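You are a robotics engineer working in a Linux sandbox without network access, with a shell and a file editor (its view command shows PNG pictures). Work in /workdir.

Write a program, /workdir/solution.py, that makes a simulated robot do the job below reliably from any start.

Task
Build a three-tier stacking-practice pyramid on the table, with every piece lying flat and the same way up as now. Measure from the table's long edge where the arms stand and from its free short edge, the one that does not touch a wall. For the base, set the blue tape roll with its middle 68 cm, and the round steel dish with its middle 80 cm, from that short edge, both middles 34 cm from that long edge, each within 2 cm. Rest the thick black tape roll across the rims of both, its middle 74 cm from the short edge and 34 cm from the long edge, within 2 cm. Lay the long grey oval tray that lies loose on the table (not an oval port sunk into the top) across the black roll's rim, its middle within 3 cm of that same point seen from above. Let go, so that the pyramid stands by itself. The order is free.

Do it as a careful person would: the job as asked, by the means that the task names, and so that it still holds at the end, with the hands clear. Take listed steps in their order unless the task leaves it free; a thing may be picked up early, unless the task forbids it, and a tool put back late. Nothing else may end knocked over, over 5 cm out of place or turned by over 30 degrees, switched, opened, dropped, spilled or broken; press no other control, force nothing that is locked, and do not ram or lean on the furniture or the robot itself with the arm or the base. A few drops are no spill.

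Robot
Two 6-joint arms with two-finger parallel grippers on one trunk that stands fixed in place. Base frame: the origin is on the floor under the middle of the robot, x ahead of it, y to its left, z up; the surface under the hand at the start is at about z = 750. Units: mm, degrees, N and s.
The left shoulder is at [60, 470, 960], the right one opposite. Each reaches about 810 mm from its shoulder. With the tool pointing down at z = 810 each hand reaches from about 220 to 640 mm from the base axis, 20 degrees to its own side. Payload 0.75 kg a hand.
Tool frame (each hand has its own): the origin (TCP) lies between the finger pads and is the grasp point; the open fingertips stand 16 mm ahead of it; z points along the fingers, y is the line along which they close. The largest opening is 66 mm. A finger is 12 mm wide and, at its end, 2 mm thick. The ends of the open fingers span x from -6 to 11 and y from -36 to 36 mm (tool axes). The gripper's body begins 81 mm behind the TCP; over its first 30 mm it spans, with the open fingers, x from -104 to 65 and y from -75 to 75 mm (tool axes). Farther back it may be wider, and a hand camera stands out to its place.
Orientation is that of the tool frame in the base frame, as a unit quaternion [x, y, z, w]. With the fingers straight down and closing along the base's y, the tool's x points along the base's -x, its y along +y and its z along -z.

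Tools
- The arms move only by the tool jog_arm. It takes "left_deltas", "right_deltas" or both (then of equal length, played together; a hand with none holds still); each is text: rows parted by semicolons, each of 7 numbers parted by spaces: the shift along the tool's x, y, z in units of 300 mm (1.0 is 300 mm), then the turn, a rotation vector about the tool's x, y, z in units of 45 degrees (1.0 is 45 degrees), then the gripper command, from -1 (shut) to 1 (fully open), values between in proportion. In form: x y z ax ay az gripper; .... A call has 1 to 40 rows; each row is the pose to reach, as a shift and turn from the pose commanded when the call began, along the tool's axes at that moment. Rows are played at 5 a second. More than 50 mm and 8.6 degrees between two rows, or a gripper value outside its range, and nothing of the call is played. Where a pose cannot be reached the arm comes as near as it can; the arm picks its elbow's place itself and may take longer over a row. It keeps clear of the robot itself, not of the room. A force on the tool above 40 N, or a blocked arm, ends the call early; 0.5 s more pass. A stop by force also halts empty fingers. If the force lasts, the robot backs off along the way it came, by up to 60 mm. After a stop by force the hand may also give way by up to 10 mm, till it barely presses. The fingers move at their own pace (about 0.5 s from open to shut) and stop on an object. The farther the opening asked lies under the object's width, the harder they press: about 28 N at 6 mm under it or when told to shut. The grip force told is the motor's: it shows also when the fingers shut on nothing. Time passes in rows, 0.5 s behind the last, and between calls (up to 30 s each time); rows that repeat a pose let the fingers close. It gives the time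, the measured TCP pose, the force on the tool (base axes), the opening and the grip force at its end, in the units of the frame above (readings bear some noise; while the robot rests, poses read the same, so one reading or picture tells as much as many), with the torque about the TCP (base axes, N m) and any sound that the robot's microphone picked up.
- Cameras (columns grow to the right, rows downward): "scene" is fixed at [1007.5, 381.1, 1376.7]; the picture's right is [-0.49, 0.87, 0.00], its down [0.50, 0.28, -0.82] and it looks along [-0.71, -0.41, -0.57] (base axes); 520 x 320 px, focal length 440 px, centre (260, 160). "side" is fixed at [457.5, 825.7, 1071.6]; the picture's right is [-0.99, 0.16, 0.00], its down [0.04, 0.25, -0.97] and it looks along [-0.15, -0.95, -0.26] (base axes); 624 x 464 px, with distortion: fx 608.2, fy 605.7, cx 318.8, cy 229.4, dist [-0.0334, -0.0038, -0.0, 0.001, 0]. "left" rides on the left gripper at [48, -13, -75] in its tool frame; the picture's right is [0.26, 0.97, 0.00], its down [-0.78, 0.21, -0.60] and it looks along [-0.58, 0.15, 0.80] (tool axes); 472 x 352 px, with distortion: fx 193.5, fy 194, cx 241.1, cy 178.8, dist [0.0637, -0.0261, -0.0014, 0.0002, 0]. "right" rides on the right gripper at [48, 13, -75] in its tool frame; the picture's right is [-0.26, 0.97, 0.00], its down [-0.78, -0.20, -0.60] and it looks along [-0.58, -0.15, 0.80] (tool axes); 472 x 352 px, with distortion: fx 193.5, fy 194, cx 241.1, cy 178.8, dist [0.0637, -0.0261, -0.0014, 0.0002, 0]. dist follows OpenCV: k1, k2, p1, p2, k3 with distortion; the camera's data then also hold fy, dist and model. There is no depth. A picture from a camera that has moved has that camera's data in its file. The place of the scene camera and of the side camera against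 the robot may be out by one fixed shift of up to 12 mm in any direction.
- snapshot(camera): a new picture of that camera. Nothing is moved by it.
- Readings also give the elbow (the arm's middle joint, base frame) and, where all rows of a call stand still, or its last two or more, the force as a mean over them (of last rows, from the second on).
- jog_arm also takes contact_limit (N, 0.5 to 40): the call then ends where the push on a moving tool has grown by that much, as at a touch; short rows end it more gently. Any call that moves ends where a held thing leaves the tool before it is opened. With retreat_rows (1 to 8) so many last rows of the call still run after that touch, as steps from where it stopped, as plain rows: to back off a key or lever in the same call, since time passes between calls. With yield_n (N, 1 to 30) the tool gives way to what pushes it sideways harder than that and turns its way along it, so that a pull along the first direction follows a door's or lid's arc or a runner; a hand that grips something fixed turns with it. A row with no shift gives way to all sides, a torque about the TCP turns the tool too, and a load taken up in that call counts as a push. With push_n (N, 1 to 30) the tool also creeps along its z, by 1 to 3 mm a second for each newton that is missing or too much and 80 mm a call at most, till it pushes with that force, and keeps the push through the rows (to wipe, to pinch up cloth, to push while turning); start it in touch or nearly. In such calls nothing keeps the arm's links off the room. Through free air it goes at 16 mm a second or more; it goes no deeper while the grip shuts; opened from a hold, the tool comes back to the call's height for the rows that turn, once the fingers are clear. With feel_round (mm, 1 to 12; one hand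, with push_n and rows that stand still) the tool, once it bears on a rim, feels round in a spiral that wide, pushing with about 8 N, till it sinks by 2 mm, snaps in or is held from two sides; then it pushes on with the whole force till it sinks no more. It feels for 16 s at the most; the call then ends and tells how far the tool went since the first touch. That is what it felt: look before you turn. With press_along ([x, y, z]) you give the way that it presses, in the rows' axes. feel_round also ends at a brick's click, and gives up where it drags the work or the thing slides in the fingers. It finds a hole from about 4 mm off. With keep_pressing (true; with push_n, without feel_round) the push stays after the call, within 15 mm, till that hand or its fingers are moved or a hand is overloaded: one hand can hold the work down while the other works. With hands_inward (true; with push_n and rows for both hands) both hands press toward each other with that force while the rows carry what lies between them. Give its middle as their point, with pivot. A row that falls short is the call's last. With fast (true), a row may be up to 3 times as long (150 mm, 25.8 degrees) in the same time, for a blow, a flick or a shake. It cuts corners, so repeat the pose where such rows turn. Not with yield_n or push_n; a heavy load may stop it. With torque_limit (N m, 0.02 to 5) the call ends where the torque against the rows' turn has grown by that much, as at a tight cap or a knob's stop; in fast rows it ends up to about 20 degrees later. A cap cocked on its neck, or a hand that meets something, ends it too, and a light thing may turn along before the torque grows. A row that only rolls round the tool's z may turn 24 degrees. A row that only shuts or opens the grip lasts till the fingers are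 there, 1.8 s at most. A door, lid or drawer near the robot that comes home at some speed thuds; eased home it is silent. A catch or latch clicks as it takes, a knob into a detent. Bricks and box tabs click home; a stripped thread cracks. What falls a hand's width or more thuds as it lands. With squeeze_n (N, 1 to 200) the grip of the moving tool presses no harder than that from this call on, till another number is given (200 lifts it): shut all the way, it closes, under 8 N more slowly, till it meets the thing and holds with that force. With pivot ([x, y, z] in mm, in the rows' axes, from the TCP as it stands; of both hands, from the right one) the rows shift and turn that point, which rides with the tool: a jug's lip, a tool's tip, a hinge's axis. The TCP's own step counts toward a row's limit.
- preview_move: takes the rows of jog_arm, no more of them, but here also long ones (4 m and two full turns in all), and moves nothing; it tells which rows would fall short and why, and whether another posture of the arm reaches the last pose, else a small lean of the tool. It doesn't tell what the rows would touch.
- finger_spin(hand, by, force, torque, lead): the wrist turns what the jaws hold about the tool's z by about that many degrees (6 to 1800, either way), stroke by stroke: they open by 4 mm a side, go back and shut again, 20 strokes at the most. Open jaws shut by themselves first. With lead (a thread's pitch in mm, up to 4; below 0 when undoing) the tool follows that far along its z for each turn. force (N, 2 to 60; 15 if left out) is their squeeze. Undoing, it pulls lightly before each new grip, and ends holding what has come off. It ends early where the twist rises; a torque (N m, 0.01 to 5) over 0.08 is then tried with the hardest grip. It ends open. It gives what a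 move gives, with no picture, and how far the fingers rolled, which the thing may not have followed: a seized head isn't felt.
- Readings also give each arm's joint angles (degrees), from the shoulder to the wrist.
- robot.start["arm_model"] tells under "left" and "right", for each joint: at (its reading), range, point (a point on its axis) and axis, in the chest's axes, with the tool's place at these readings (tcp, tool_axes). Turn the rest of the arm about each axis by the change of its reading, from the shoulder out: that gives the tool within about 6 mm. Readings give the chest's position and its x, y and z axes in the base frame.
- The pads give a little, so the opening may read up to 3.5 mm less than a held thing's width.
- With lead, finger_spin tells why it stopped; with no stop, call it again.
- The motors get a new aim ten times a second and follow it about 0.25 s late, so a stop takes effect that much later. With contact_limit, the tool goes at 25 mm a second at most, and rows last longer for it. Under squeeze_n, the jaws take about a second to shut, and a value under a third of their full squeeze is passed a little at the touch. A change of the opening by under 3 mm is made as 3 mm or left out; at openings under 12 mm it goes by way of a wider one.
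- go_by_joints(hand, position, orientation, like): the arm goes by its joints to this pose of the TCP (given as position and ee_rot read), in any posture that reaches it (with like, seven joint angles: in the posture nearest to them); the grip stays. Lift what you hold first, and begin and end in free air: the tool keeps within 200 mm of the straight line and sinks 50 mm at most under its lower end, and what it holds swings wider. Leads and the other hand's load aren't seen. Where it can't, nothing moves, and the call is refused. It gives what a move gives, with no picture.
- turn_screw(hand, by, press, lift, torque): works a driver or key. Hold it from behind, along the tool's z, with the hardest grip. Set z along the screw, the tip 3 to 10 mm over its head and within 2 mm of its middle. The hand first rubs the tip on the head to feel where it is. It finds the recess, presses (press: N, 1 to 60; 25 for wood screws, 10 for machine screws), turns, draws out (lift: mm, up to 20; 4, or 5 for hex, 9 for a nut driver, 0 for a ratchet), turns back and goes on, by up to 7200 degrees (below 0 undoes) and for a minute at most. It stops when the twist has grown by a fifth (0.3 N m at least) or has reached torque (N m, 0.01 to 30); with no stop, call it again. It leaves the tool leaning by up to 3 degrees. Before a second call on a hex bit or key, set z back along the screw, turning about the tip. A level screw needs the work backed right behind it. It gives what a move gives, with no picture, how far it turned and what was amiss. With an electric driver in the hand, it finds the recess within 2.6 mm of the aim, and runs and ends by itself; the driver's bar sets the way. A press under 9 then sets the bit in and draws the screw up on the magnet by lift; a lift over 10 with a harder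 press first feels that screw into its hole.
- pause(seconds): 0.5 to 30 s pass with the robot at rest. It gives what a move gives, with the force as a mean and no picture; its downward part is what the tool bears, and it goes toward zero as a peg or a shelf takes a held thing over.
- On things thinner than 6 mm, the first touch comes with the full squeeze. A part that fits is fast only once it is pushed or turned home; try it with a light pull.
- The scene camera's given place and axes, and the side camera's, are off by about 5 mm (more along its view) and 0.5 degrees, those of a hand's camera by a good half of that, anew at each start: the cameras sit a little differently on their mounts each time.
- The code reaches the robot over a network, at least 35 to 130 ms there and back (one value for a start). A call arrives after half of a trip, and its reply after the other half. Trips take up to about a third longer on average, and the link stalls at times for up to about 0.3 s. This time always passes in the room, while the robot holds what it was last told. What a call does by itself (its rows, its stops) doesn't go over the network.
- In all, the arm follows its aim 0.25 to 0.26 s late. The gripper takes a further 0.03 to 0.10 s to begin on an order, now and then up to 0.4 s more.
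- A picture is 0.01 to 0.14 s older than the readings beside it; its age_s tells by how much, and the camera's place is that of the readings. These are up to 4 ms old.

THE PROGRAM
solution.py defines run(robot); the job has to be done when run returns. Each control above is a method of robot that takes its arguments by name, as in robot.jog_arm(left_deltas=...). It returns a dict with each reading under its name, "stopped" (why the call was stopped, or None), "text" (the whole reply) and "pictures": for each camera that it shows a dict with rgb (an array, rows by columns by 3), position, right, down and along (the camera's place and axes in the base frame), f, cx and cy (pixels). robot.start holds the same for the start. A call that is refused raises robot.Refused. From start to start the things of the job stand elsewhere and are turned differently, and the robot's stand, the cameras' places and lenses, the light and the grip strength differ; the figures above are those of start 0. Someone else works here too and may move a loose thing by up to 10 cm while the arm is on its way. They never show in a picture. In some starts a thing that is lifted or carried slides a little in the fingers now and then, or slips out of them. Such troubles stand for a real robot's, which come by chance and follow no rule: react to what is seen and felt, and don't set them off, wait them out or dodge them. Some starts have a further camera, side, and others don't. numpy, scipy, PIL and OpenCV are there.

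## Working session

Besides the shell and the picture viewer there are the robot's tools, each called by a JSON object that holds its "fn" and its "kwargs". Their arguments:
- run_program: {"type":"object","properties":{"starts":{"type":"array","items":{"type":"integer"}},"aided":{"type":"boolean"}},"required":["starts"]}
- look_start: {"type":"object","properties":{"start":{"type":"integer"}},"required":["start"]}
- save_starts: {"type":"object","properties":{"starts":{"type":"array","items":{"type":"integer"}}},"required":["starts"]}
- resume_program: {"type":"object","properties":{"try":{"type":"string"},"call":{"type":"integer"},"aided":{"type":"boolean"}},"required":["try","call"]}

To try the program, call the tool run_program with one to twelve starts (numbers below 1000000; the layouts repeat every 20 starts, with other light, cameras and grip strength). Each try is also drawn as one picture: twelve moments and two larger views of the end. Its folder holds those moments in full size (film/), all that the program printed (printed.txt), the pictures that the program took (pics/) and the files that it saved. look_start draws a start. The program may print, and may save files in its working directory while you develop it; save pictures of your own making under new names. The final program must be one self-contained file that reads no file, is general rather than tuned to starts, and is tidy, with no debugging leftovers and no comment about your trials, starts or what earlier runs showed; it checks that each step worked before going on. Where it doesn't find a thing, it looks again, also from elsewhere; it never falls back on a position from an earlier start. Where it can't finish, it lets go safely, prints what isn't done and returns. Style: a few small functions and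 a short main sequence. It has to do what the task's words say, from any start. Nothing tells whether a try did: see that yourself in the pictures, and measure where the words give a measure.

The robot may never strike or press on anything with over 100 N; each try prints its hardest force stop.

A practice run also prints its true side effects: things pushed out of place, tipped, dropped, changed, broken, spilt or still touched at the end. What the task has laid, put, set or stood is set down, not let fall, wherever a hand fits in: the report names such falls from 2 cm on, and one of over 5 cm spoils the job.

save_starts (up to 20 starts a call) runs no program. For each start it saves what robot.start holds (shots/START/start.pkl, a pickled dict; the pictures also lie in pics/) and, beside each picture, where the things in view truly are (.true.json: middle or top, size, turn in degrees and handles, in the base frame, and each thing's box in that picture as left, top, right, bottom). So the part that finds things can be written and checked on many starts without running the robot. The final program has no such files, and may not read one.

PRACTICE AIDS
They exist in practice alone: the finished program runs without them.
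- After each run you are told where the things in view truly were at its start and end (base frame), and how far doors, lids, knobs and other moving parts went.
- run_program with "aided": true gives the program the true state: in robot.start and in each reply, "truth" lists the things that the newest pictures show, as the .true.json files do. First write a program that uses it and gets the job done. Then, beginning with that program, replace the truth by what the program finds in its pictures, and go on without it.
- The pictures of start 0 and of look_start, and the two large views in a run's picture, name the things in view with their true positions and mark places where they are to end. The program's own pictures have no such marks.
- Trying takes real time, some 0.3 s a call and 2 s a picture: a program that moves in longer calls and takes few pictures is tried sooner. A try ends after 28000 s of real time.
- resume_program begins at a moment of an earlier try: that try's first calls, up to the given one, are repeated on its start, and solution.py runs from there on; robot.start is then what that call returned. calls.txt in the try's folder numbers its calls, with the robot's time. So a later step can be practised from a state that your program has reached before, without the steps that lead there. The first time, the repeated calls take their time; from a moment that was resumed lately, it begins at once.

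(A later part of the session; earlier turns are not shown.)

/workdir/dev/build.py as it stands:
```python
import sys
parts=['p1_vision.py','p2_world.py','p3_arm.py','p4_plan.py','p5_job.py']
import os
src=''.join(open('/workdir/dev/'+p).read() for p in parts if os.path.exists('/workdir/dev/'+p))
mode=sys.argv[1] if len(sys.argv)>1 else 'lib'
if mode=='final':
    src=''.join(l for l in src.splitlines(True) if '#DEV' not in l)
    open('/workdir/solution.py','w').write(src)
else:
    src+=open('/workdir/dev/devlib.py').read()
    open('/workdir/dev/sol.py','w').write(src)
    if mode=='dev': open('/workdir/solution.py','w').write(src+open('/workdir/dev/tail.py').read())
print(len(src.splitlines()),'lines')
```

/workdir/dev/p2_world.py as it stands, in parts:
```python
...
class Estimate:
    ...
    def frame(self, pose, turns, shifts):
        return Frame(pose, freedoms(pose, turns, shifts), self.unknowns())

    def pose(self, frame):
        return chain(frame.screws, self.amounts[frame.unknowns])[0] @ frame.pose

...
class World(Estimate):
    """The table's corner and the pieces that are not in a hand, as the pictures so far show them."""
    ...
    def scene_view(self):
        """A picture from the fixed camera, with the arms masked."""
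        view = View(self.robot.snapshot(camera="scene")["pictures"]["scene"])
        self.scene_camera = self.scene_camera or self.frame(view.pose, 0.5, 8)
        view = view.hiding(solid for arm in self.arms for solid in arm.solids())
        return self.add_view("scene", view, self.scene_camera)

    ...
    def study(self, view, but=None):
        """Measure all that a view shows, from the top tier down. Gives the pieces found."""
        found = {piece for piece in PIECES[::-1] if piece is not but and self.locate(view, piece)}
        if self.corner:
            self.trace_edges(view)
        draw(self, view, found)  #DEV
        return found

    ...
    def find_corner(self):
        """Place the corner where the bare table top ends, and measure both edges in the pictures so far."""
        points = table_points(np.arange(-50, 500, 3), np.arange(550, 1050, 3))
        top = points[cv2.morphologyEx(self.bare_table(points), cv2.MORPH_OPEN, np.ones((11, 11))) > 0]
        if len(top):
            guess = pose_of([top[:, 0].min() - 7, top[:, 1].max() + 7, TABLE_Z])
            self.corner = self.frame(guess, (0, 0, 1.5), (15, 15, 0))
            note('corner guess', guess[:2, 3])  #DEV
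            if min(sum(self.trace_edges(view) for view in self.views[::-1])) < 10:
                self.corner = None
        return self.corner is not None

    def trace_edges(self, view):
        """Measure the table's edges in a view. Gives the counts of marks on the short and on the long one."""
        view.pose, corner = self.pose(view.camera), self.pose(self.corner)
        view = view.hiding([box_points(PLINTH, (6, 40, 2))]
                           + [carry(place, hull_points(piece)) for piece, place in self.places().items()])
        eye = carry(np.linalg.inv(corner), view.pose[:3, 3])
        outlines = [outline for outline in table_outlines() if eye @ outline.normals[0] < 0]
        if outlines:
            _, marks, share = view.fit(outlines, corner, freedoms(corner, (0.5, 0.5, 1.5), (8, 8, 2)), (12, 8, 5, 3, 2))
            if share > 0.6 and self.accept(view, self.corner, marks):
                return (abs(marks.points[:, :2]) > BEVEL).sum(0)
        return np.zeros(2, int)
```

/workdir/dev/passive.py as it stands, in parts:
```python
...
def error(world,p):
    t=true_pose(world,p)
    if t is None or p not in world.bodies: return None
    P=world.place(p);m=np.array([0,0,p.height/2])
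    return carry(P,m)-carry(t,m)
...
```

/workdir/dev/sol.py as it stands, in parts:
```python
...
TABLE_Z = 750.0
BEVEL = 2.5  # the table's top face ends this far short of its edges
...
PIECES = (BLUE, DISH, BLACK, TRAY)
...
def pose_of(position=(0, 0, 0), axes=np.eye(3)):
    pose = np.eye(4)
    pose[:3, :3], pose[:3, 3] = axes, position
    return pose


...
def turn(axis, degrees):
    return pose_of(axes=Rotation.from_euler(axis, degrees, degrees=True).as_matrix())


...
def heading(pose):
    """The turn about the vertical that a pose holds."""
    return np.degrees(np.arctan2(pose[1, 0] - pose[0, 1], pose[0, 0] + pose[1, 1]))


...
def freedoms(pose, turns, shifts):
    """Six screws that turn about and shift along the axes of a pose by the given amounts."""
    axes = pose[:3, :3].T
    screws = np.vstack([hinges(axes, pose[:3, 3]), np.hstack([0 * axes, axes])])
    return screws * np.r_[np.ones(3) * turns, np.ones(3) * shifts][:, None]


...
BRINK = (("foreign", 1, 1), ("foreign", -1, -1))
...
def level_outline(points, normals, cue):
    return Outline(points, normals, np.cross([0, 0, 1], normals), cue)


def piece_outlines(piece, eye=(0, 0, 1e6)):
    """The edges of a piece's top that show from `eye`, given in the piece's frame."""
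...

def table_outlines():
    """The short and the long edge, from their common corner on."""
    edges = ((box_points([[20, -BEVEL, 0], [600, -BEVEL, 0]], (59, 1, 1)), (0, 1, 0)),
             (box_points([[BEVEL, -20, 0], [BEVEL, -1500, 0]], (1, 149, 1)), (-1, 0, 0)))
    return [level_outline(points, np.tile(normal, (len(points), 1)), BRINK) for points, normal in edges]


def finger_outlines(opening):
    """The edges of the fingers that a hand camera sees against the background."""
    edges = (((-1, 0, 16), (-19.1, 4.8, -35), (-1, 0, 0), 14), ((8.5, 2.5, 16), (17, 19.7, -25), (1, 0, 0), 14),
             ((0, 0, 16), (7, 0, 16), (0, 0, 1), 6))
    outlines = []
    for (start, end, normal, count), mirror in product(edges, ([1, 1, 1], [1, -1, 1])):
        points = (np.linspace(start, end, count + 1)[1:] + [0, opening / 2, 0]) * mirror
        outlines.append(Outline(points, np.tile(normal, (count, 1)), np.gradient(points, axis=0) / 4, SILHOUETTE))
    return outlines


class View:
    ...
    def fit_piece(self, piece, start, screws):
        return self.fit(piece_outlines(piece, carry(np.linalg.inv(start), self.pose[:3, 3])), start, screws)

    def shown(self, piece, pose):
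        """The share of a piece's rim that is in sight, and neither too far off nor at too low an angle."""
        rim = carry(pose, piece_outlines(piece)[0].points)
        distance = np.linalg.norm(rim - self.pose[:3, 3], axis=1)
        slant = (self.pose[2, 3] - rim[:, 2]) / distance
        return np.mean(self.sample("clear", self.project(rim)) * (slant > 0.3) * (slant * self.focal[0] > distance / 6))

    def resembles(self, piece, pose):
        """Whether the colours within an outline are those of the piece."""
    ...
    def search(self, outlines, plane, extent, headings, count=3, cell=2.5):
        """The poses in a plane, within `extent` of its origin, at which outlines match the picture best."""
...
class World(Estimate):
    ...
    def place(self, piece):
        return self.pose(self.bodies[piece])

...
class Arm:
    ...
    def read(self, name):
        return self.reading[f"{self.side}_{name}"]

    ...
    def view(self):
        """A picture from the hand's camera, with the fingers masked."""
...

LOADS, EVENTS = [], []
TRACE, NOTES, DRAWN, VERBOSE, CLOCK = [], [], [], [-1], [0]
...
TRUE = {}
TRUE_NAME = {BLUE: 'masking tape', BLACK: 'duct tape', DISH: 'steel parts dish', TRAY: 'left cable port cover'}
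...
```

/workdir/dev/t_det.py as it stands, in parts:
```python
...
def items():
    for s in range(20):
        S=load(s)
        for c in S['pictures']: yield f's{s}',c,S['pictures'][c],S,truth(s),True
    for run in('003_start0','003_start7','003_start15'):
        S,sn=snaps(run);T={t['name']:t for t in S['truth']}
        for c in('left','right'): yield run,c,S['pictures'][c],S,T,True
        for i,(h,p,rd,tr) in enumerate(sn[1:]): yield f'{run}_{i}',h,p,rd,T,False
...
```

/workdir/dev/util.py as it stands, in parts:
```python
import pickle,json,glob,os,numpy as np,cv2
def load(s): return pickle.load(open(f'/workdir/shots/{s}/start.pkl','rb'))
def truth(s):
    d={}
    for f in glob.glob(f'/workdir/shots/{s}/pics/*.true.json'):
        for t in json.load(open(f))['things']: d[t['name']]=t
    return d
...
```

```bash
cd /workdir/dev && python - <<'EOF'
s=open('p2_world.py').read()
s=s.replace("self.corner = self.frame(guess, (0, 0, 1.5), (15, 15, 0))","self.corner = self.frame(guess, (0, 0, OPT.get('head', 0.25)), (15, 15, 0))")
s=s.replace('''        outlines = [outline for outline in table_outlines() if eye @ outline.normals[0] < 0]
''','''        outlines = [outline for outline in table_outlines(eye, OPT.get('coarse', 3) * view.focal[0]) if len(outline.points)]
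''')
open('p2_world.py','w').write(s)
s=open('p1_vision.py').read()
a=s.index('def table_outlines');b=s.index('def finger_outlines')
s=s[:a]+'''def table_outlines(eye, sight):
    """The short and the long edge, from their common corner on, where `eye` is well above them on the inner side."""
    outlines = []
    for ends, count, normal in (([[20, -BEVEL, 0], [600, -BEVEL, 0]], 59, (0, 1, 0)),
                                ([[BEVEL, -20, 0], [BEVEL, -1500, 0]], 149, (-1, 0, 0))):
        points = np.linspace(*ends, count)
        points = points[(((eye - points) ** 2).sum(1) < sight * eye[2]) & (eye @ normal < 0)]
        outlines.append(level_outline(points, np.tile(normal, (len(points), 1)), BRINK))
    return outlines


'''+s[b:]
open('p1_vision.py','w').write(s)
s=open('devlib.py').read()
if 'OPT' not in s: open('devlib.py','w').write(s.replace('LOADS, EVENTS = [], []','LOADS, EVENTS, OPT = [], [], {}'))
EOF
cat > surv.py <<'EOF'
"""survey-only replay; args: python dicts of options"""
import sys,glob,pickle,numpy as np,sol,passive
from sol import *
from multiprocessing import Pool
def one(a):
    run,opt=a;sol.OPT.clear();sol.OPT.update(opt)
    start,log=pickle.load(open(run+'/log.pkl','rb'));sol.TRUE.clear();sol.NOTES.clear()
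    def rem(r):
        for t in r.get('truth') or (): sol.TRUE[t['name']]=t
    rem(start);robot=passive.R();robot.start=start;world=World(robot);arms={a.side:a for a in world.arms};n=0
    for i,(name,kw,rep) in enumerate(log,1):
        rem(rep)
        if name=='jog_arm': arms['left' if 'left_deltas' in kw else 'right'].reading=rep;continue
        robot.snapshot=lambda camera:rep;cam=kw['camera'];n+=1
        world.study(world.scene_view() if cam=='scene' else arms[cam].view())
        if n==13: world.find_corner()
        if n==14: break
    E=np.array([passive.error(world,p) for p in PIECES if p in world.bodies])
    top=sol.TRUE['left table side']['top']
    return np.r_[E.mean(0)[:2],np.ptp(E[:,:2],axis=0).max(),world.pose(world.corner)[:2,3]-[top[0]-400,top[1]+740],heading(world.pose(world.corner))*10,sum('new body' in l for l in sol.NOTES)-4]
runs=[r for r in sorted(glob.glob('/workdir/runs/00[4-9]_*')+glob.glob('/workdir/runs/01*')) if 'truth' in pickle.load(open(r+'/log.pkl','rb'))[0]][:int(__import__('os').environ.get('N',20))]
with Pool(2) as pool:
    for o in sys.argv[1:]:
        A=np.array(pool.map(one,[(r,eval(o)) for r in runs]))
        print(o,'\n mean',A.mean(0),'sd',A.std(0),'max',abs(A).max(0));print(' x',A[:,0]);print(' y',A[:,1])
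EOF
python build.py lib; export OMP_NUM_THREADS=1; time python surv.py "dict(head=1.5,coarse=1000)" "dict(head=.25,coarse=1000)" "dict(head=.25,coarse=6)" "dict(head=.25,coarse=3.5)" "dict(head=.1,coarse=3.5)"
```

```text
1058 lines
dict(head=1.5,coarse=1000) 
 mean [-1.8 -1.4  2.9  1.9  0.7 -0.3 -0.1] sd [2.6 1.7 1.1 4.3 3.3 2.8 0.2] max [11.   4.6  5.2 13.8  6.6  7.5  1. ]
 x [ -0.5   0.1  -1.8  -2.3  -0.6   0.   -2.4  -1.3  -1.9 -11.   -1.6  -0.8  -1.4   0.9  -2.1]
 y [-0.1 -3.1 -0.5 -2.7 -2.7  2.4 -0.6 -0.5 -3.4 -2.5 -1.6 -0.   0.3 -1.7 -4.6]
dict(head=.25,coarse=1000) 
 mean [-1.8 -1.5  2.8  1.7  0.8 -0.1 -0.1] sd [2.4 1.6 1.1 4.8 3.4 1.2 0.2] max [10.1  4.4  4.6 13.3  6.9  3.2  1. ]
 x [ -1.4  -0.1  -1.8  -0.9  -0.6  -0.2  -1.6  -1.2  -1.9 -10.1  -1.7  -2.2  -1.4   0.9  -2.1]
 y [-0.3 -3.  -0.8 -2.9 -2.5  1.5 -0.5 -0.5 -3.6 -1.7 -1.5 -0.4  0.2 -1.7 -4.4]
dict(head=.25,coarse=6) 
 mean [-1.4 -0.9  2.6  1.3  0.2 -0.2 -0.1] sd [1.5 1.4 1.  4.1 3.3 0.7 0.2] max [ 5.   3.3  4.4 10.5  7.2  1.3  1. ]
 x [-2.5  1.  -1.4 -0.7 -1.3 -3.2 -1.2 -0.  -0.6 -0.3 -2.5 -5.  -1.5  0.6 -2.4]
 y [ 0.1 -2.1  0.1 -2.5 -1.7 -0.2  1.   0.5 -3.3 -2.9 -0.1 -0.4  0.8 -0.8 -2.6]
dict(head=.25,coarse=3.5) 
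 mean [-2.4 -0.3  2.6  1.7 -0.4 -0.1 -0.1] sd [1.9 1.7 1.  4.2 3.1 0.6 0.2] max [ 6.2  3.2  4.7 12.4  7.2  1.2  1. ]
 x [-4.3  1.5 -3.6 -2.8 -0.7 -4.9 -3.  -0.3 -3.6 -1.1 -2.2 -6.2 -1.5 -0.9 -2.4]
 y [ 2.2 -2.  -1.1 -1.1 -0.   0.4  3.   1.8 -3.2 -1.3 -0.5 -0.4  0.9 -2.7 -0.7]
dict(head=.1,coarse=3.5) 
 mean [-2.5 -0.3  2.6  1.5 -0.4 -0.  -0.1] sd [2.1 1.6 1.  4.2 3.1 0.1 0.2] max [ 6.9  2.9  4.6 12.8  7.2  0.3  1. ]
 x [-4.2  1.3 -3.5 -3.2 -0.2 -5.8 -3.1 -0.8 -3.5 -0.6 -3.2 -6.9 -1.4 -0.7 -2.2]
 y [ 2.2 -2.  -1.2 -1.2 -0.   0.4  2.9  1.6 -2.9 -1.2  0.1 -0.7  0.8 -2.7 -0.5]
real	1m44.920s
user	3m17.542s
sys	0m2.892s
```

```bash
cd /workdir/dev && sed -i "s/OPT.get('head', 0.25)/0.25/; s/OPT.get('coarse', 3)/6/" p2_world.py && sed -i "s/print(' y',A\[:,1\])/print(' y',A[:,1]);print(' nb',[(r[-11:],a) for r,a in zip(runs,A[:,6]) if a])/" surv.py && python build.py lib; export OMP_NUM_THREADS=1; python surv.py "{}"; python passive.py '006_*' -v
```

```text
1058 lines
{} 
 mean [-1.4 -0.9  2.6  1.3  0.2 -0.2 -0.1] sd [1.5 1.4 1.  4.1 3.3 0.7 0.2] max [ 5.   3.3  4.4 10.5  7.2  1.3  1. ]
 x [-2.5  1.  -1.4 -0.7 -1.3 -3.2 -1.2 -0.  -0.6 -0.3 -2.5 -5.  -1.5  0.6 -2.4]
 y [ 0.1 -2.1  0.1 -2.5 -1.7 -0.2  1.   0.5 -3.3 -2.9 -0.1 -0.4  0.8 -0.8 -2.6]
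 nb [('006_start10', np.float64(-1.0))]
006_start10 end [-3 -4  1] [-4 -3 -1] [-4 -3  0] [-3 -4  0]
006_start11 end [-3 -3  1] [-3 -1  0] [-3 -2 -1] [-4 -2  1]
   [32] hand blue tape roll err [ -6. -11.   1.] tilt 0
      [32] new body blue tape roll [356.4 236.5 750.3] tilt 0.4 flat score 0.76 least 0.72 sur 9
      [36] new body blue tape roll [368.6 260.2 750.1] tilt 0.2 flat score 1.00 least 0.72 sur 3
006_start12 end [-2 -3  1] [ 1 -2 -1] [-4 -4  1] [-1 -4  0]
   [142] scene black tape roll err [-10.  10. -13.] tilt 0
   [144] hand black tape roll err [ 2. -6. -6.] tilt 14
   [146] hand black tape roll err [ 2. -5. -4.] tilt 14
   [149] hand black tape roll err [ 2. -3. -1.] tilt 15
   [151] hand black tape roll err [ 2. -3. -1.] tilt 14
   [154] hand black tape roll err [ 2. -3. -1.] tilt 14
      [43] new body blue tape roll [336.1 192.  750.3] tilt 0.1 flat score 0.97 least 0.72 sur 4
      [54] new body blue tape roll [396.2 187.2 750.1] tilt 0.1 flat score 0.81 least 0.72 sur 3
      [94] new body steel dish [ 373.2 -197.8  750.2] tilt 0.1 flat score 1.00 least 0.72 sur 3
      [140] new body steel dish [526.8 -53.1 750.2] tilt 0.3 flat score 0.84 least 0.72 sur 4
      [142] new body black tape roll [393.7  26.7 750. ] tilt 0.4 flat score 0.75 least 0.72 sur 18
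      [144] new body black tape roll [410.1  15.1 758.1] tilt 13.8 ASKEW score 0.90 least 0.72 sur 10
006_start13 end [-3 -3  0] [-4 -3  0] [-4 -3 -1] [-4 -3  0]
      [136] new body oval tray [ 305.7 -171.9  750. ] tilt 0.1 flat score 1.00 least 0.72 sur 5
006_start14 end [-2 -3  0] [-3 -2  0] [-3 -3 -1] [-2 -2  0]
/006_start7 end [-1 -5  0] [-2 -4  0] [-3 -4 -1] [-3 -5  0]
      [42] new body blue tape roll [539.8  60.8 749.9] tilt 0.1 flat score 0.77 least 0.72 sur 3
/006_start8 end [-1 -1  0] [-1 -2 -1] [ 0 -1 -1] [ 0 -2  0]
      [58] new body steel dish [ 534.7 -257.2  750.1] tilt 0.2 flat score 0.80 least 0.72 sur 5
/006_start9 end [-3 -4  1] [-3 -5  0] [-4 -5 -1] [-3 -4  0]
hand blue  89/143 cov 45/95 | steel 93/148 cov 27/90 | black 78/205 cov 18/28 | oval  101/237 cov 0/0 |
scene blue  37/37 cov 19/24 | steel 37/37 cov 21/24 | black 45/50 cov 8/10 | oval  61/61 cov 0/0 |
site blue  17/23 cov 8/14 | steel 16/18 cov 12/14 | black 25/34 cov 0/0 | oval  27/31 cov 0/0 |
load blue  5/47 cov 4/28 | steel 0/37 cov 1/28 | black 5/68 cov 0/0 | oval  1/63 cov 0/0 |
dz blue tape roll [-3.1 -2.1 -0.5 -0.2  0.5] kept 0 of 16
dz steel dish [-2.9 -2.4 -0.7  8.9 17.3] kept 1 of 26
dz black tape roll [-5.4 -3.5 -0.7  2.4  7. ] kept 0 of 21
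dz oval tray [-5.8 -4.6 -2.2  1.5  5.4] kept 0 of 28
```

```bash
cd /workdir/dev && export OMP_NUM_THREADS=1; python pv.py 006_start10 1-17,28-36
```

```text
1 scene acc n84 s4; seek oval  True; seek black False; acc n63 s10; seek steel True; acc n111 s4; seek blue  True
       | L [0. 0. 0. 0. 0. 0.] R [0. 0. 0. 0. 0. 0.]
3 survey acc n68 s1; oval  sh1.00 in0.51 px6.4; acc n42 s3; seek black False; steel sh1.00 in1.00 px1.9; acc n66 s6; blue  sh1.00 in0.72 px1.9; acc n89 s5
       | L [0. 0. 0. 0. 0. 0.] R [-0.6  0.2  0.   1.4  0.8 -3.1]
5 survey oval  sh1.00 in0.62 px2.0; acc n51 s6; seek black False; steel sh1.02 in0.89 px0.7; acc n57 s4; blue  sh0.98 in1.00 px0.7; acc n118 s4
       | L [0. 0. 0. 0. 0. 0.] R [ 0.1  0.1  0.1  0.9  0.4 -2.5]
7 survey seek black False; steel sh1.00 in0.52 px1.1; acc n33 s3; blue  sh1.00 in0.36 px0.5; acc n43 s2
       | L [0. 0. 0. 0. 0. 0.] R [ 0.2  0.1  0.1  1.   0.5 -2.4]
9 survey seek black False; steel sh1.00 in1.00 px2.4; acc n66 s7
       | L [0. 0. 0. 0. 0. 0.] R [-0.1 -0.2  0.3  1.1  0.9 -2.7]
11 survey acc n62 s8; seek black False; steel sh0.22 in0.83 px3.9; seek steel False; blue  sh0.17 in1.00 px3.9; acc n115 s9; seek blue  True
       | L [-0.1  0.2  0.2 -2.   0.5  0. ] R [-0.  -0.2  0.3  1.1  0.9 -2.7]
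13 survey seek black False; steel sh1.00 in1.00 px5.2; acc n66 s6; blue  sh1.00 in1.00 px1.7; acc n120 s4
       | L [ 1.   0.2  0.2 -3.1  1.2 -0.1] R [ 0.1 -0.2  0.4  1.1  0.9 -2.7]
15 survey seek black False; blue  sh1.00 in0.63 px2.1; acc n78 s4
       | L [ 0.7  0.2  0.2 -3.1  1.1 -0.6] R [ 0.1 -0.2  0.4  1.1  0.9 -2.6]
17 survey seek black False; blue  sh1.00 in1.00 px0.8; acc n120 s5
       | L [ 0.6  0.3  0.2 -3.1  1.3 -0.7] R [ 0.1 -0.2  0.4  1.1  0.9 -2.6]
28 scene oval  sh1.00 in1.00 px0.1; acc n86 s4; seek black False; steel sh1.00 in1.00 px0.2; acc n66 s6; blue  sh0.92 in1.00 px0.4; acc n110 s6; acc n42 s7
      blue  [-1 -1  0] steel [0 1 0] oval  [1 1 0] | L [ 0.5  0.3 -0.  -3.   1.1 -1.1] R [-0.  -0.2  0.4  1.1  0.9 -2.6]
30 hand seek black False; blue  sh1.00 in0.81 px0.5; acc n105 s6
      blue  [-1 -2  0] steel [0 1 0] oval  [1 0 0] | L [ 0.5  0.3 -0.  -3.   1.1 -1.1] R [-0.  -0.2  0.4  1.1  0.9 -2.6]
33 hand seek black False; blue  sh0.99 in0.55 px1.5; acc n68 s5
      blue  [-1 -2  0] steel [0 0 0] oval  [1 0 0] | L [ 0.5  0.2  0.1 -3.   1.1 -1.1] R [-0.  -0.2  0.4  1.1  0.9 -2.6]
36 hand seek black False; blue  sh1.00 in0.37 px1.4; acc n88 s3
      blue  [-1 -2  0] steel [0 0 0] oval  [1 0 0] | L [ 0.5  0.2  0.1 -3.   1.1 -1.1] R [-0.  -0.2  0.4  1.1  1.  -2.6]
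```

View /workdir/pics/a.png

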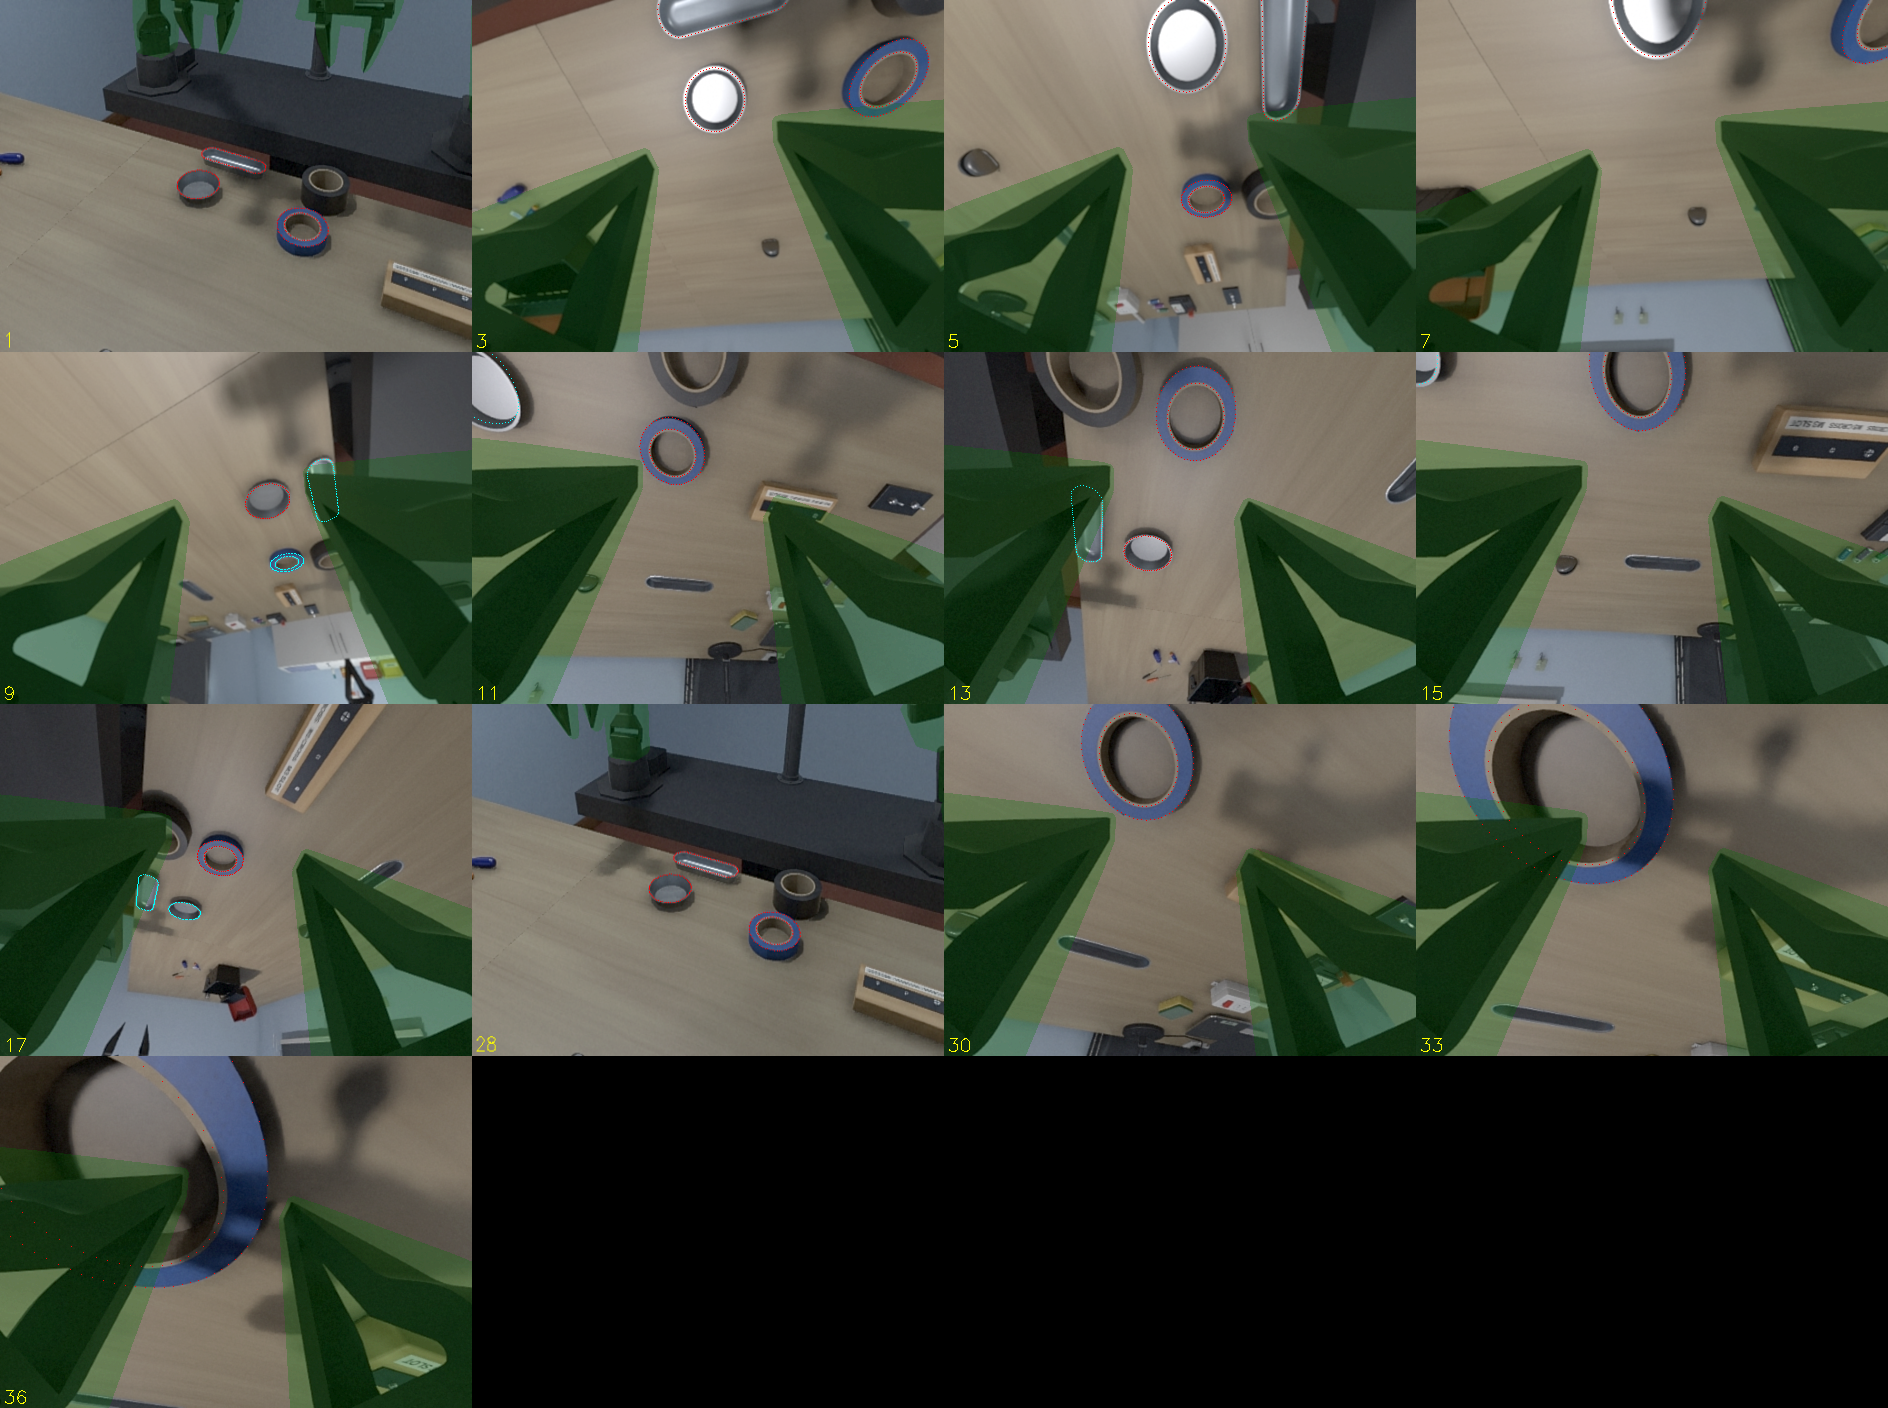

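{"fn": "save_starts", "kwargs": {"starts": [1020,1021,1022,1023,1024,1025,1026,1027,1028,1029,1030,1031,1032,1033,1034,1035,1036,1037,1038,1039]}}

```text
shots/1020: start.pkl, pics/000_scene.true.json, pics/000_right.true.json, pics/000_left.true.json, pics/000_side.true.json
shots/1021: start.pkl, pics/000_scene.true.json, pics/000_right.true.json, pics/000_left.true.json, pics/000_side.true.json
shots/1022: start.pkl, pics/000_scene.true.json, pics/000_right.true.json, pics/000_left.true.json, pics/000_side.true.json
shots/1023: start.pkl, pics/000_scene.true.json, pics/000_right.true.json, pics/000_left.true.json, pics/000_side.true.json
shots/1024: start.pkl, pics/000_scene.true.json, pics/000_right.true.json, pics/000_left.true.json, pics/000_side.true.json
shots/1025: start.pkl, pics/000_scene.true.json, pics/000_right.true.json, pics/000_left.true.json, pics/000_side.true.json
shots/1026: start.pkl, pics/000_scene.true.json, pics/000_right.true.json, pics/000_left.true.json, pics/000_side.true.json
shots/1027: start.pkl, pics/000_scene.true.json, pics/000_right.true.json, pics/000_left.true.json, pics/000_side.true.json
shots/1028: start.pkl, pics/000_scene.true.json, pics/000_right.true.json, pics/000_left.true.json, pics/000_side.true.json
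shots/1029: start.pkl, pics/000_scene.true.json, pics/000_right.true.json, pics/000_left.true.json, pics/000_side.true.json
shots/1030: start.pkl, pics/000_scene.true.json, pics/000_right.true.json, pics/000_left.true.json, pics/000_side.true.json
shots/1031: start.pkl, pics/000_scene.true.json, pics/000_right.true.json, pics/000_left.true.json, pics/000_side.true.json
shots/1032: start.pkl, pics/000_scene.true.json, pics/000_right.true.json, pics/000_left.true.json, pics/000_side.true.json
shots/1033: start.pkl, pics/000_scene.true.json, pics/000_right.true.json, pics/000_left.true.json, pics/000_side.true.json
shots/1034: start.pkl, pics/000_scene.true.json, pics/000_right.true.json, pics/000_left.true.json, pics/000_side.true.json
shots/1035: start.pkl, pics/000_scene.true.json, pics/000_right.true.json, pics/000_left.true.json, pics/000_side.true.json
shots/1036: start.pkl, pics/000_scene.true.json, pics/000_right.true.json, pics/000_left.true.json, pics/000_side.true.json
shots/1037: start.pkl, pics/000_scene.true.json, pics/000_right.true.json, pics/000_left.true.json, pics/000_side.true.json
shots/1038: start.pkl, pics/000_scene.true.json, pics/000_right.true.json, pics/000_left.true.json, pics/000_side.true.json
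shots/1039: start.pkl, pics/000_scene.true.json, pics/000_right.true.json, pics/000_left.true.json, pics/000_side.true.json
```

{"fn": "save_starts", "kwargs": {"starts": [2040,2041,2042,2043,2044,2045,2046,2047,2048,2049,2050,2051,2052,2053,2054,2055,2056,2057,2058,2059]}}

```text
shots/2040: start.pkl, pics/000_scene.true.json, pics/000_right.true.json, pics/000_left.true.json, pics/000_side.true.json
shots/2041: start.pkl, pics/000_scene.true.json, pics/000_right.true.json, pics/000_left.true.json, pics/000_side.true.json
shots/2042: start.pkl, pics/000_scene.true.json, pics/000_right.true.json, pics/000_left.true.json, pics/000_side.true.json
shots/2043: start.pkl, pics/000_scene.true.json, pics/000_right.true.json, pics/000_left.true.json, pics/000_side.true.json
shots/2044: start.pkl, pics/000_scene.true.json, pics/000_right.true.json, pics/000_left.true.json, pics/000_side.true.json
shots/2045: start.pkl, pics/000_scene.true.json, pics/000_right.true.json, pics/000_left.true.json, pics/000_side.true.json
shots/2046: start.pkl, pics/000_scene.true.json, pics/000_right.true.json, pics/000_left.true.json, pics/000_side.true.json
shots/2047: start.pkl, pics/000_scene.true.json, pics/000_right.true.json, pics/000_left.true.json, pics/000_side.true.json
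shots/2048: start.pkl, pics/000_scene.true.json, pics/000_right.true.json, pics/000_left.true.json, pics/000_side.true.json
shots/2049: start.pkl, pics/000_scene.true.json, pics/000_right.true.json, pics/000_left.true.json, pics/000_side.true.json
shots/2050: start.pkl, pics/000_scene.true.json, pics/000_right.true.json, pics/000_left.true.json, pics/000_side.true.json
shots/2051: start.pkl, pics/000_scene.true.json, pics/000_right.true.json, pics/000_left.true.json, pics/000_side.true.json
shots/2052: start.pkl, pics/000_scene.true.json, pics/000_right.true.json, pics/000_left.true.json, pics/000_side.true.json
shots/2053: start.pkl, pics/000_scene.true.json, pics/000_right.true.json, pics/000_left.true.json, pics/000_side.true.json
shots/2054: start.pkl, pics/000_scene.true.json, pics/000_right.true.json, pics/000_left.true.json, pics/000_side.true.json
shots/2055: start.pkl, pics/000_scene.true.json, pics/000_right.true.json, pics/000_left.true.json, pics/000_side.true.json
shots/2056: start.pkl, pics/000_scene.true.json, pics/000_right.true.json, pics/000_left.true.json, pics/000_side.true.json
shots/2057: start.pkl, pics/000_scene.true.json, pics/000_right.true.json, pics/000_left.true.json, pics/000_side.true.json
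shots/2058: start.pkl, pics/000_scene.true.json, pics/000_right.true.json, pics/000_left.true.json, pics/000_side.true.json
shots/2059: start.pkl, pics/000_scene.true.json, pics/000_right.true.json, pics/000_left.true.json, pics/000_side.true.json
```

```bash
cd /workdir/dev && cat > t_scene.py <<'EOF'
"""finder on the start's scene picture, for all saved starts"""
import sys,glob,json,pickle,numpy as np,cv2,sol
from sol import *
from multiprocessing import Pool
class R: pass
def one(s):
    st=pickle.load(open(s+'/start.pkl','rb'));T={}
    for f in glob.glob(s+'/pics/*.true.json'):
        d=json.load(open(f))
        for t in (d if isinstance(d,list) else d.get('things',[])): T[t['name']]=t
    r=R();r.start=st;r.snapshot=lambda camera:st;w=World(r);sol.NOTES.clear()
    v=w.scene_view();found=w.study(v);out=[];bad=False
    for p in PIECES:
        t=T.get(TRUE_NAME[p])
        if not t: out.append('%s ?'%p.name[:5]);continue
        P=pose_of(np.array(t['centre'])-[0,0,p.height/2])@turn('z',t.get('yaw',0))
        if p in found:
            e=np.linalg.norm(w.place(p)[:3,3]-P[:3,3])
            if e>22: out.append('%s WRONG %.0f'%(p.name[:5],e));bad=True
        else:
            v.pose=w.pose(v.camera)
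            c=v.search(piece_outlines(p),pose_of([480,0,TABLE_Z]),(330,520),np.arange(-90,90,6) if p.half else np.zeros(1))
            k=[i for i,x in enumerate(c) if np.linalg.norm(x[:3,3]-P[:3,3])<22]
            st0=c[k[0]] if k else P
            pose,marks,share=v.fit_piece(p,st0,freedoms(st0,(.5,.5,5),(12,12,.7)))
            out.append('%s MISS cand%s shown %.2f share %.2f res %s'%(p.name[:5],k,v.shown(p,pose),share,v.resembles(p,pose)));bad=bad or v.shown(p,pose)>.6
    im=cv2.resize(sol.DRAWN[-1],(472,352))[...,::-1].copy();cv2.putText(im,s.split('/')[-1],(3,20),0,.6,(0,255,255),1)
    return s.split('/')[-1],out,im if bad else None
with Pool(2) as pool: res=pool.map(one,sorted(glob.glob('/workdir/shots/*'),key=lambda s:int(s.split('/')[-1])%20))
for n,o,im in res:
    if o: print(n,' | '.join(o))
ims=[im for n,o,im in res if im is not None][:16];print(len(ims),'bad')
if ims:
    n=4 if len(ims)>6 else 3 if len(ims)>4 else 2;ims+=[0*ims[0]]*(-len(ims)%n)
    cv2.imwrite('/workdir/pics/a.png',np.vstack([np.hstack(ims[i:i+n]) for i in range(0,len(ims),n)]))
EOF
export OMP_NUM_THREADS=1; time python t_scene.py
```

```text
1021 steel WRONG 25 | black MISS cand[] shown 0.00 share 0.00 res False | oval  MISS cand[] shown 0.00 share 0.00 res False
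1025 blue  MISS cand[] shown 0.03 share 0.00 res False
9 blue  MISS cand[] shown 0.46 share 0.71 res True
2049 oval  MISS cand[0, 2] shown 1.00 share 0.77 res True
10 black MISS cand[1] shown 1.00 share 0.70 res True
2051 blue  WRONG 22
1031 black MISS cand[1] shown 0.46 share 0.93 res True
2053 steel MISS cand[1] shown 0.39 share 1.00 res False
1034 black MISS cand[] shown 0.00 share 0.00 res False
1039 black MISS cand[2] shown 0.41 share 0.87 res True
4 bad
real	0m35.118s
user	1m4.884s
sys	0m0.943s
```

View /workdir/pics/a.png

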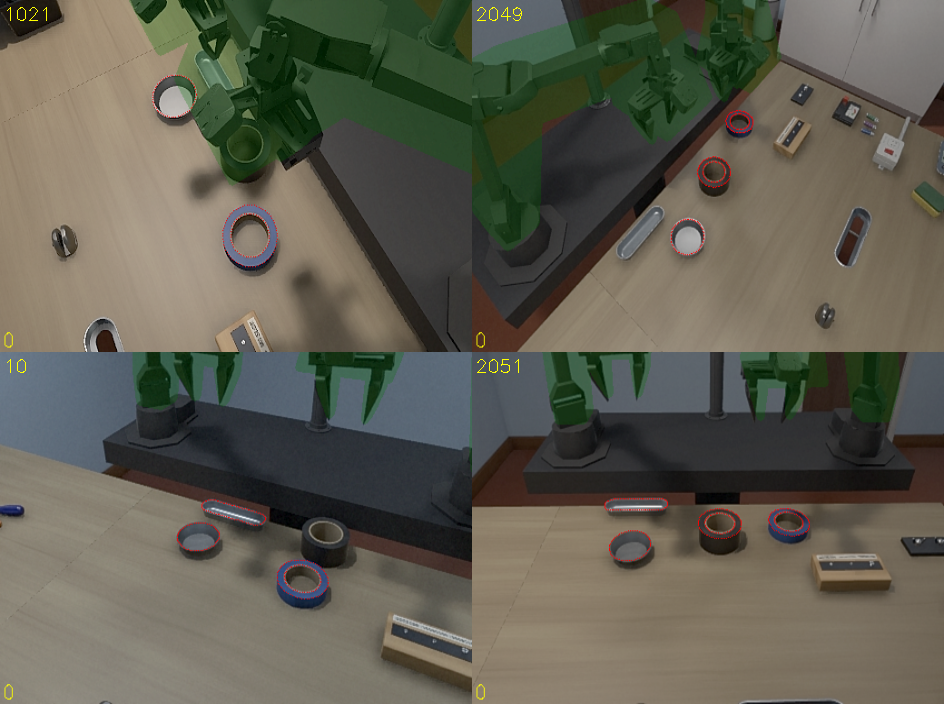

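```bash
cd /workdir && python - <<'EOF'
import json,glob,pickle,numpy as np
rows={}
for s in sorted(glob.glob('/workdir/shots/*'),key=lambda s:int(s.split('/')[-1])):
    T={}
    for f in glob.glob(s+'/pics/*.true.json'):
        d=json.load(open(f))
        for t in (d if isinstance(d,list) else d.get('things',[])): T[t['name']]=t
    n=int(s.split('/')[-1])
    if n==0: print({k:(v.get('centre') or v.get('top')) for k,v in T.items()})
    if n<20 or n%20==1:
        print(n,T['left table side']['top'][:2],[(k[:6],[round(x) for x in (T[k].get('centre') or T[k].get('top'))[:2]],round(T[k].get('yaw',0))) for k in ('masking tape','steel parts dish','duct tape','left cable port cover') if k in T],[(k,v.get('centre') or v.get('top')) for k,v in T.items() if 'port' in k and 'cover' not in k])
EOF
```

```text
{'masking tape': [402.0, 287.0, 762.0], 'left table side': [550.0, 10.0, 750.0], 'steel parts dish': [479.0, -198.0, 762.0], 'duct tape': [328.0, 92.0, 774.0], 'left cable port cover': [227.0, -246.0, 761.0], 'slotted screw': [520.0, 356.0, 787.0], 'small cross-head screw': [520.0, 406.0, 787.0], 'screw practice block': [520.0, 406.0, 767.0]}
0 [550.0, 10.0] [('maskin', [402, 287], -90), ('steel ', [479, -198], -14), ('duct t', [328, 92], 47), ('left c', [227, -246], -90)] []
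1 [500.0, 60.0] [('maskin', [370, 113], -80), ('steel ', [380, -238], -90), ('duct t', [295, -40], -94), ('left c', [271, -221], -90)] []
2 [600.0, 60.0] [('maskin', [295, 250], 83), ('steel ', [532, -124], -2), ('duct t', [262, 85], -33), ('left c', [235, -138], -90)] []
3 [550.0, 10.0] [('maskin', [385, 272], -102), ('steel ', [430, -130], -90), ('duct t', [331, 108], -178), ('left c', [219, -22], -90)] []
4 [550.0, 10.0] [('maskin', [296, 228], -95), ('steel ', [377, -200], -90), ('duct t', [292, -46], -4), ('left c', [235, -261], -90)] []
5 [550.0, 60.0] [('maskin', [260, 240], -90), ('steel ', [418, -134], 75), ('duct t', [245, 51], -107), ('left c', [281, -208], -90)] []
6 [550.0, 10.0] [('maskin', [370, 268], -90), ('steel ', [532, -66], 76), ('duct t', [276, 108], 5), ('left c', [218, -70], -90)] []
7 [650.0, 110.0] [('maskin', [480, 93], -13), ('steel ', [530, -178], -90), ('duct t', [314, 57], 11), ('left c', [303, -189], -90)] []
8 [550.0, 10.0] [('maskin', [440, 127], 87), ('steel ', [488, -191], -178), ('duct t', [326, -24], 175), ('left c', [388, -236], -90)] []
9 [600.0, 60.0] [('maskin', [267, 324], 177), ('steel ', [384, -150], -90), ('duct t', [330, 63], -13), ('left c', [256, -229], -90)] []
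10 [600.0, 60.0] [('maskin', [396, 130], 90), ('steel ', [367, -150], -90), ('duct t', [257, 146], 102), ('left c', [241, -111], -90)] []
11 [600.0, -40.0] [('maskin', [321, 185], -168), ('steel ', [405, -250], -90), ('duct t', [358, -13], 27), ('left c', [235, -258], -90)] []
12 [550.0, 10.0] [('maskin', [341, 179], 102), ('steel ', [376, -200], -90), ('duct t', [274, -11], -24), ('left c', [254, -203], -90)] []
13 [550.0, 10.0] [('maskin', [338, 313], -6), ('steel ', [501, -200], 0), ('duct t', [277, 19], -11), ('left c', [292, -172], -90)] []
14 [500.0, 110.0] [('maskin', [248, 379], 3), ('steel ', [430, -75], 6), ('duct t', [285, 195], 132), ('left c', [254, -130], -90)] []
15 [500.0, 10.0] [('maskin', [322, 216], 2), ('steel ', [413, -109], 101), ('duct t', [259, 13], 75), ('left c', [267, -267], -90)] []
16 [550.0, 10.0] [('maskin', [370, 249], -90), ('steel ', [449, -60], -102), ('duct t', [257, 86], -143), ('left c', [222, -155], -90)] []
17 [600.0, -40.0] [('maskin', [373, 154], -13), ('steel ', [425, -250], -90), ('duct t', [368, -106], -116), ('left c', [230, -268], -90)] []
18 [500.0, 110.0] [('maskin', [276, 260], -92), ('steel ', [391, -81], 84), ('duct t', [279, 65], 99), ('left c', [246, -203], -90)] []
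19 [550.0, 10.0] [('maskin', [287, 190], 97), ('steel ', [517, -182], -176), ('duct t', [296, -61], 16), ('left c', [291, -319], -90)] []
1021 [500.0, 60.0] [('maskin', [370, 113], -80), ('steel ', [380, -238], -90), ('duct t', [295, -40], -94), ('left c', [271, -221], -90)] []
2041 [500.0, 60.0] [('maskin', [370, 113], -80), ('steel ', [380, -238], -90), ('duct t', [295, -40], -94), ('left c', [271, -221], -90)] []
```

```bash
cd /workdir/dev && python - <<'EOF'
import pickle,numpy as np
st=pickle.load(open('/workdir/shots/2049/start.pkl','rb'));p=st['pictures']['scene'];h,w=p['rgb'].shape[:2]
for u,v in ((380,237),(390,211),(370,263)):
    u*=w/472;v*=h/352
    d=np.array(p['along'])+np.array(p['right'])*(u-p['cx'])/p['f']+np.array(p['down'])*(v-p['cy'])/p['f']
    o=np.array(p['position']);print(o+d*(750-o[2])/d[2])
EOF
grep -n "new body\|no hand" ../runs/006_start8/notes.txt | tail -5; cat ../runs/006_start8/printed.txt | tail -5
```

```text
[799.27664606 185.15042509 750.        ]
[796.68580466 289.48566694 750.        ]
[801.59946951  91.60847888 750.        ]
138:[168] new body black tape roll [489.1  19.5 774.8] tilt 0.4 [ 7.  30.9 17. ]
147:[181] new body oval tray [493.7  15.4 821.9] tilt 14.3 [102.6  67.5   1. ]
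153:[188] new body oval tray [490.1  20.8 821.7] tilt 1.4 [ 4.9 88.9 27.4]
156:[192] new body oval tray [717.7 153.8 751.8] tilt 1.0 [  22.7 6895.5   20.6]
159:[195] new body steel dish [489.  -41.6 750. ] tilt 0.1 [7.6 7.7 2.1]
Trying again: the steel dish is not where it was.
Stopped: no hand can get at the oval tray. Not in place: oval tray.
calls 198 cpu 12
```

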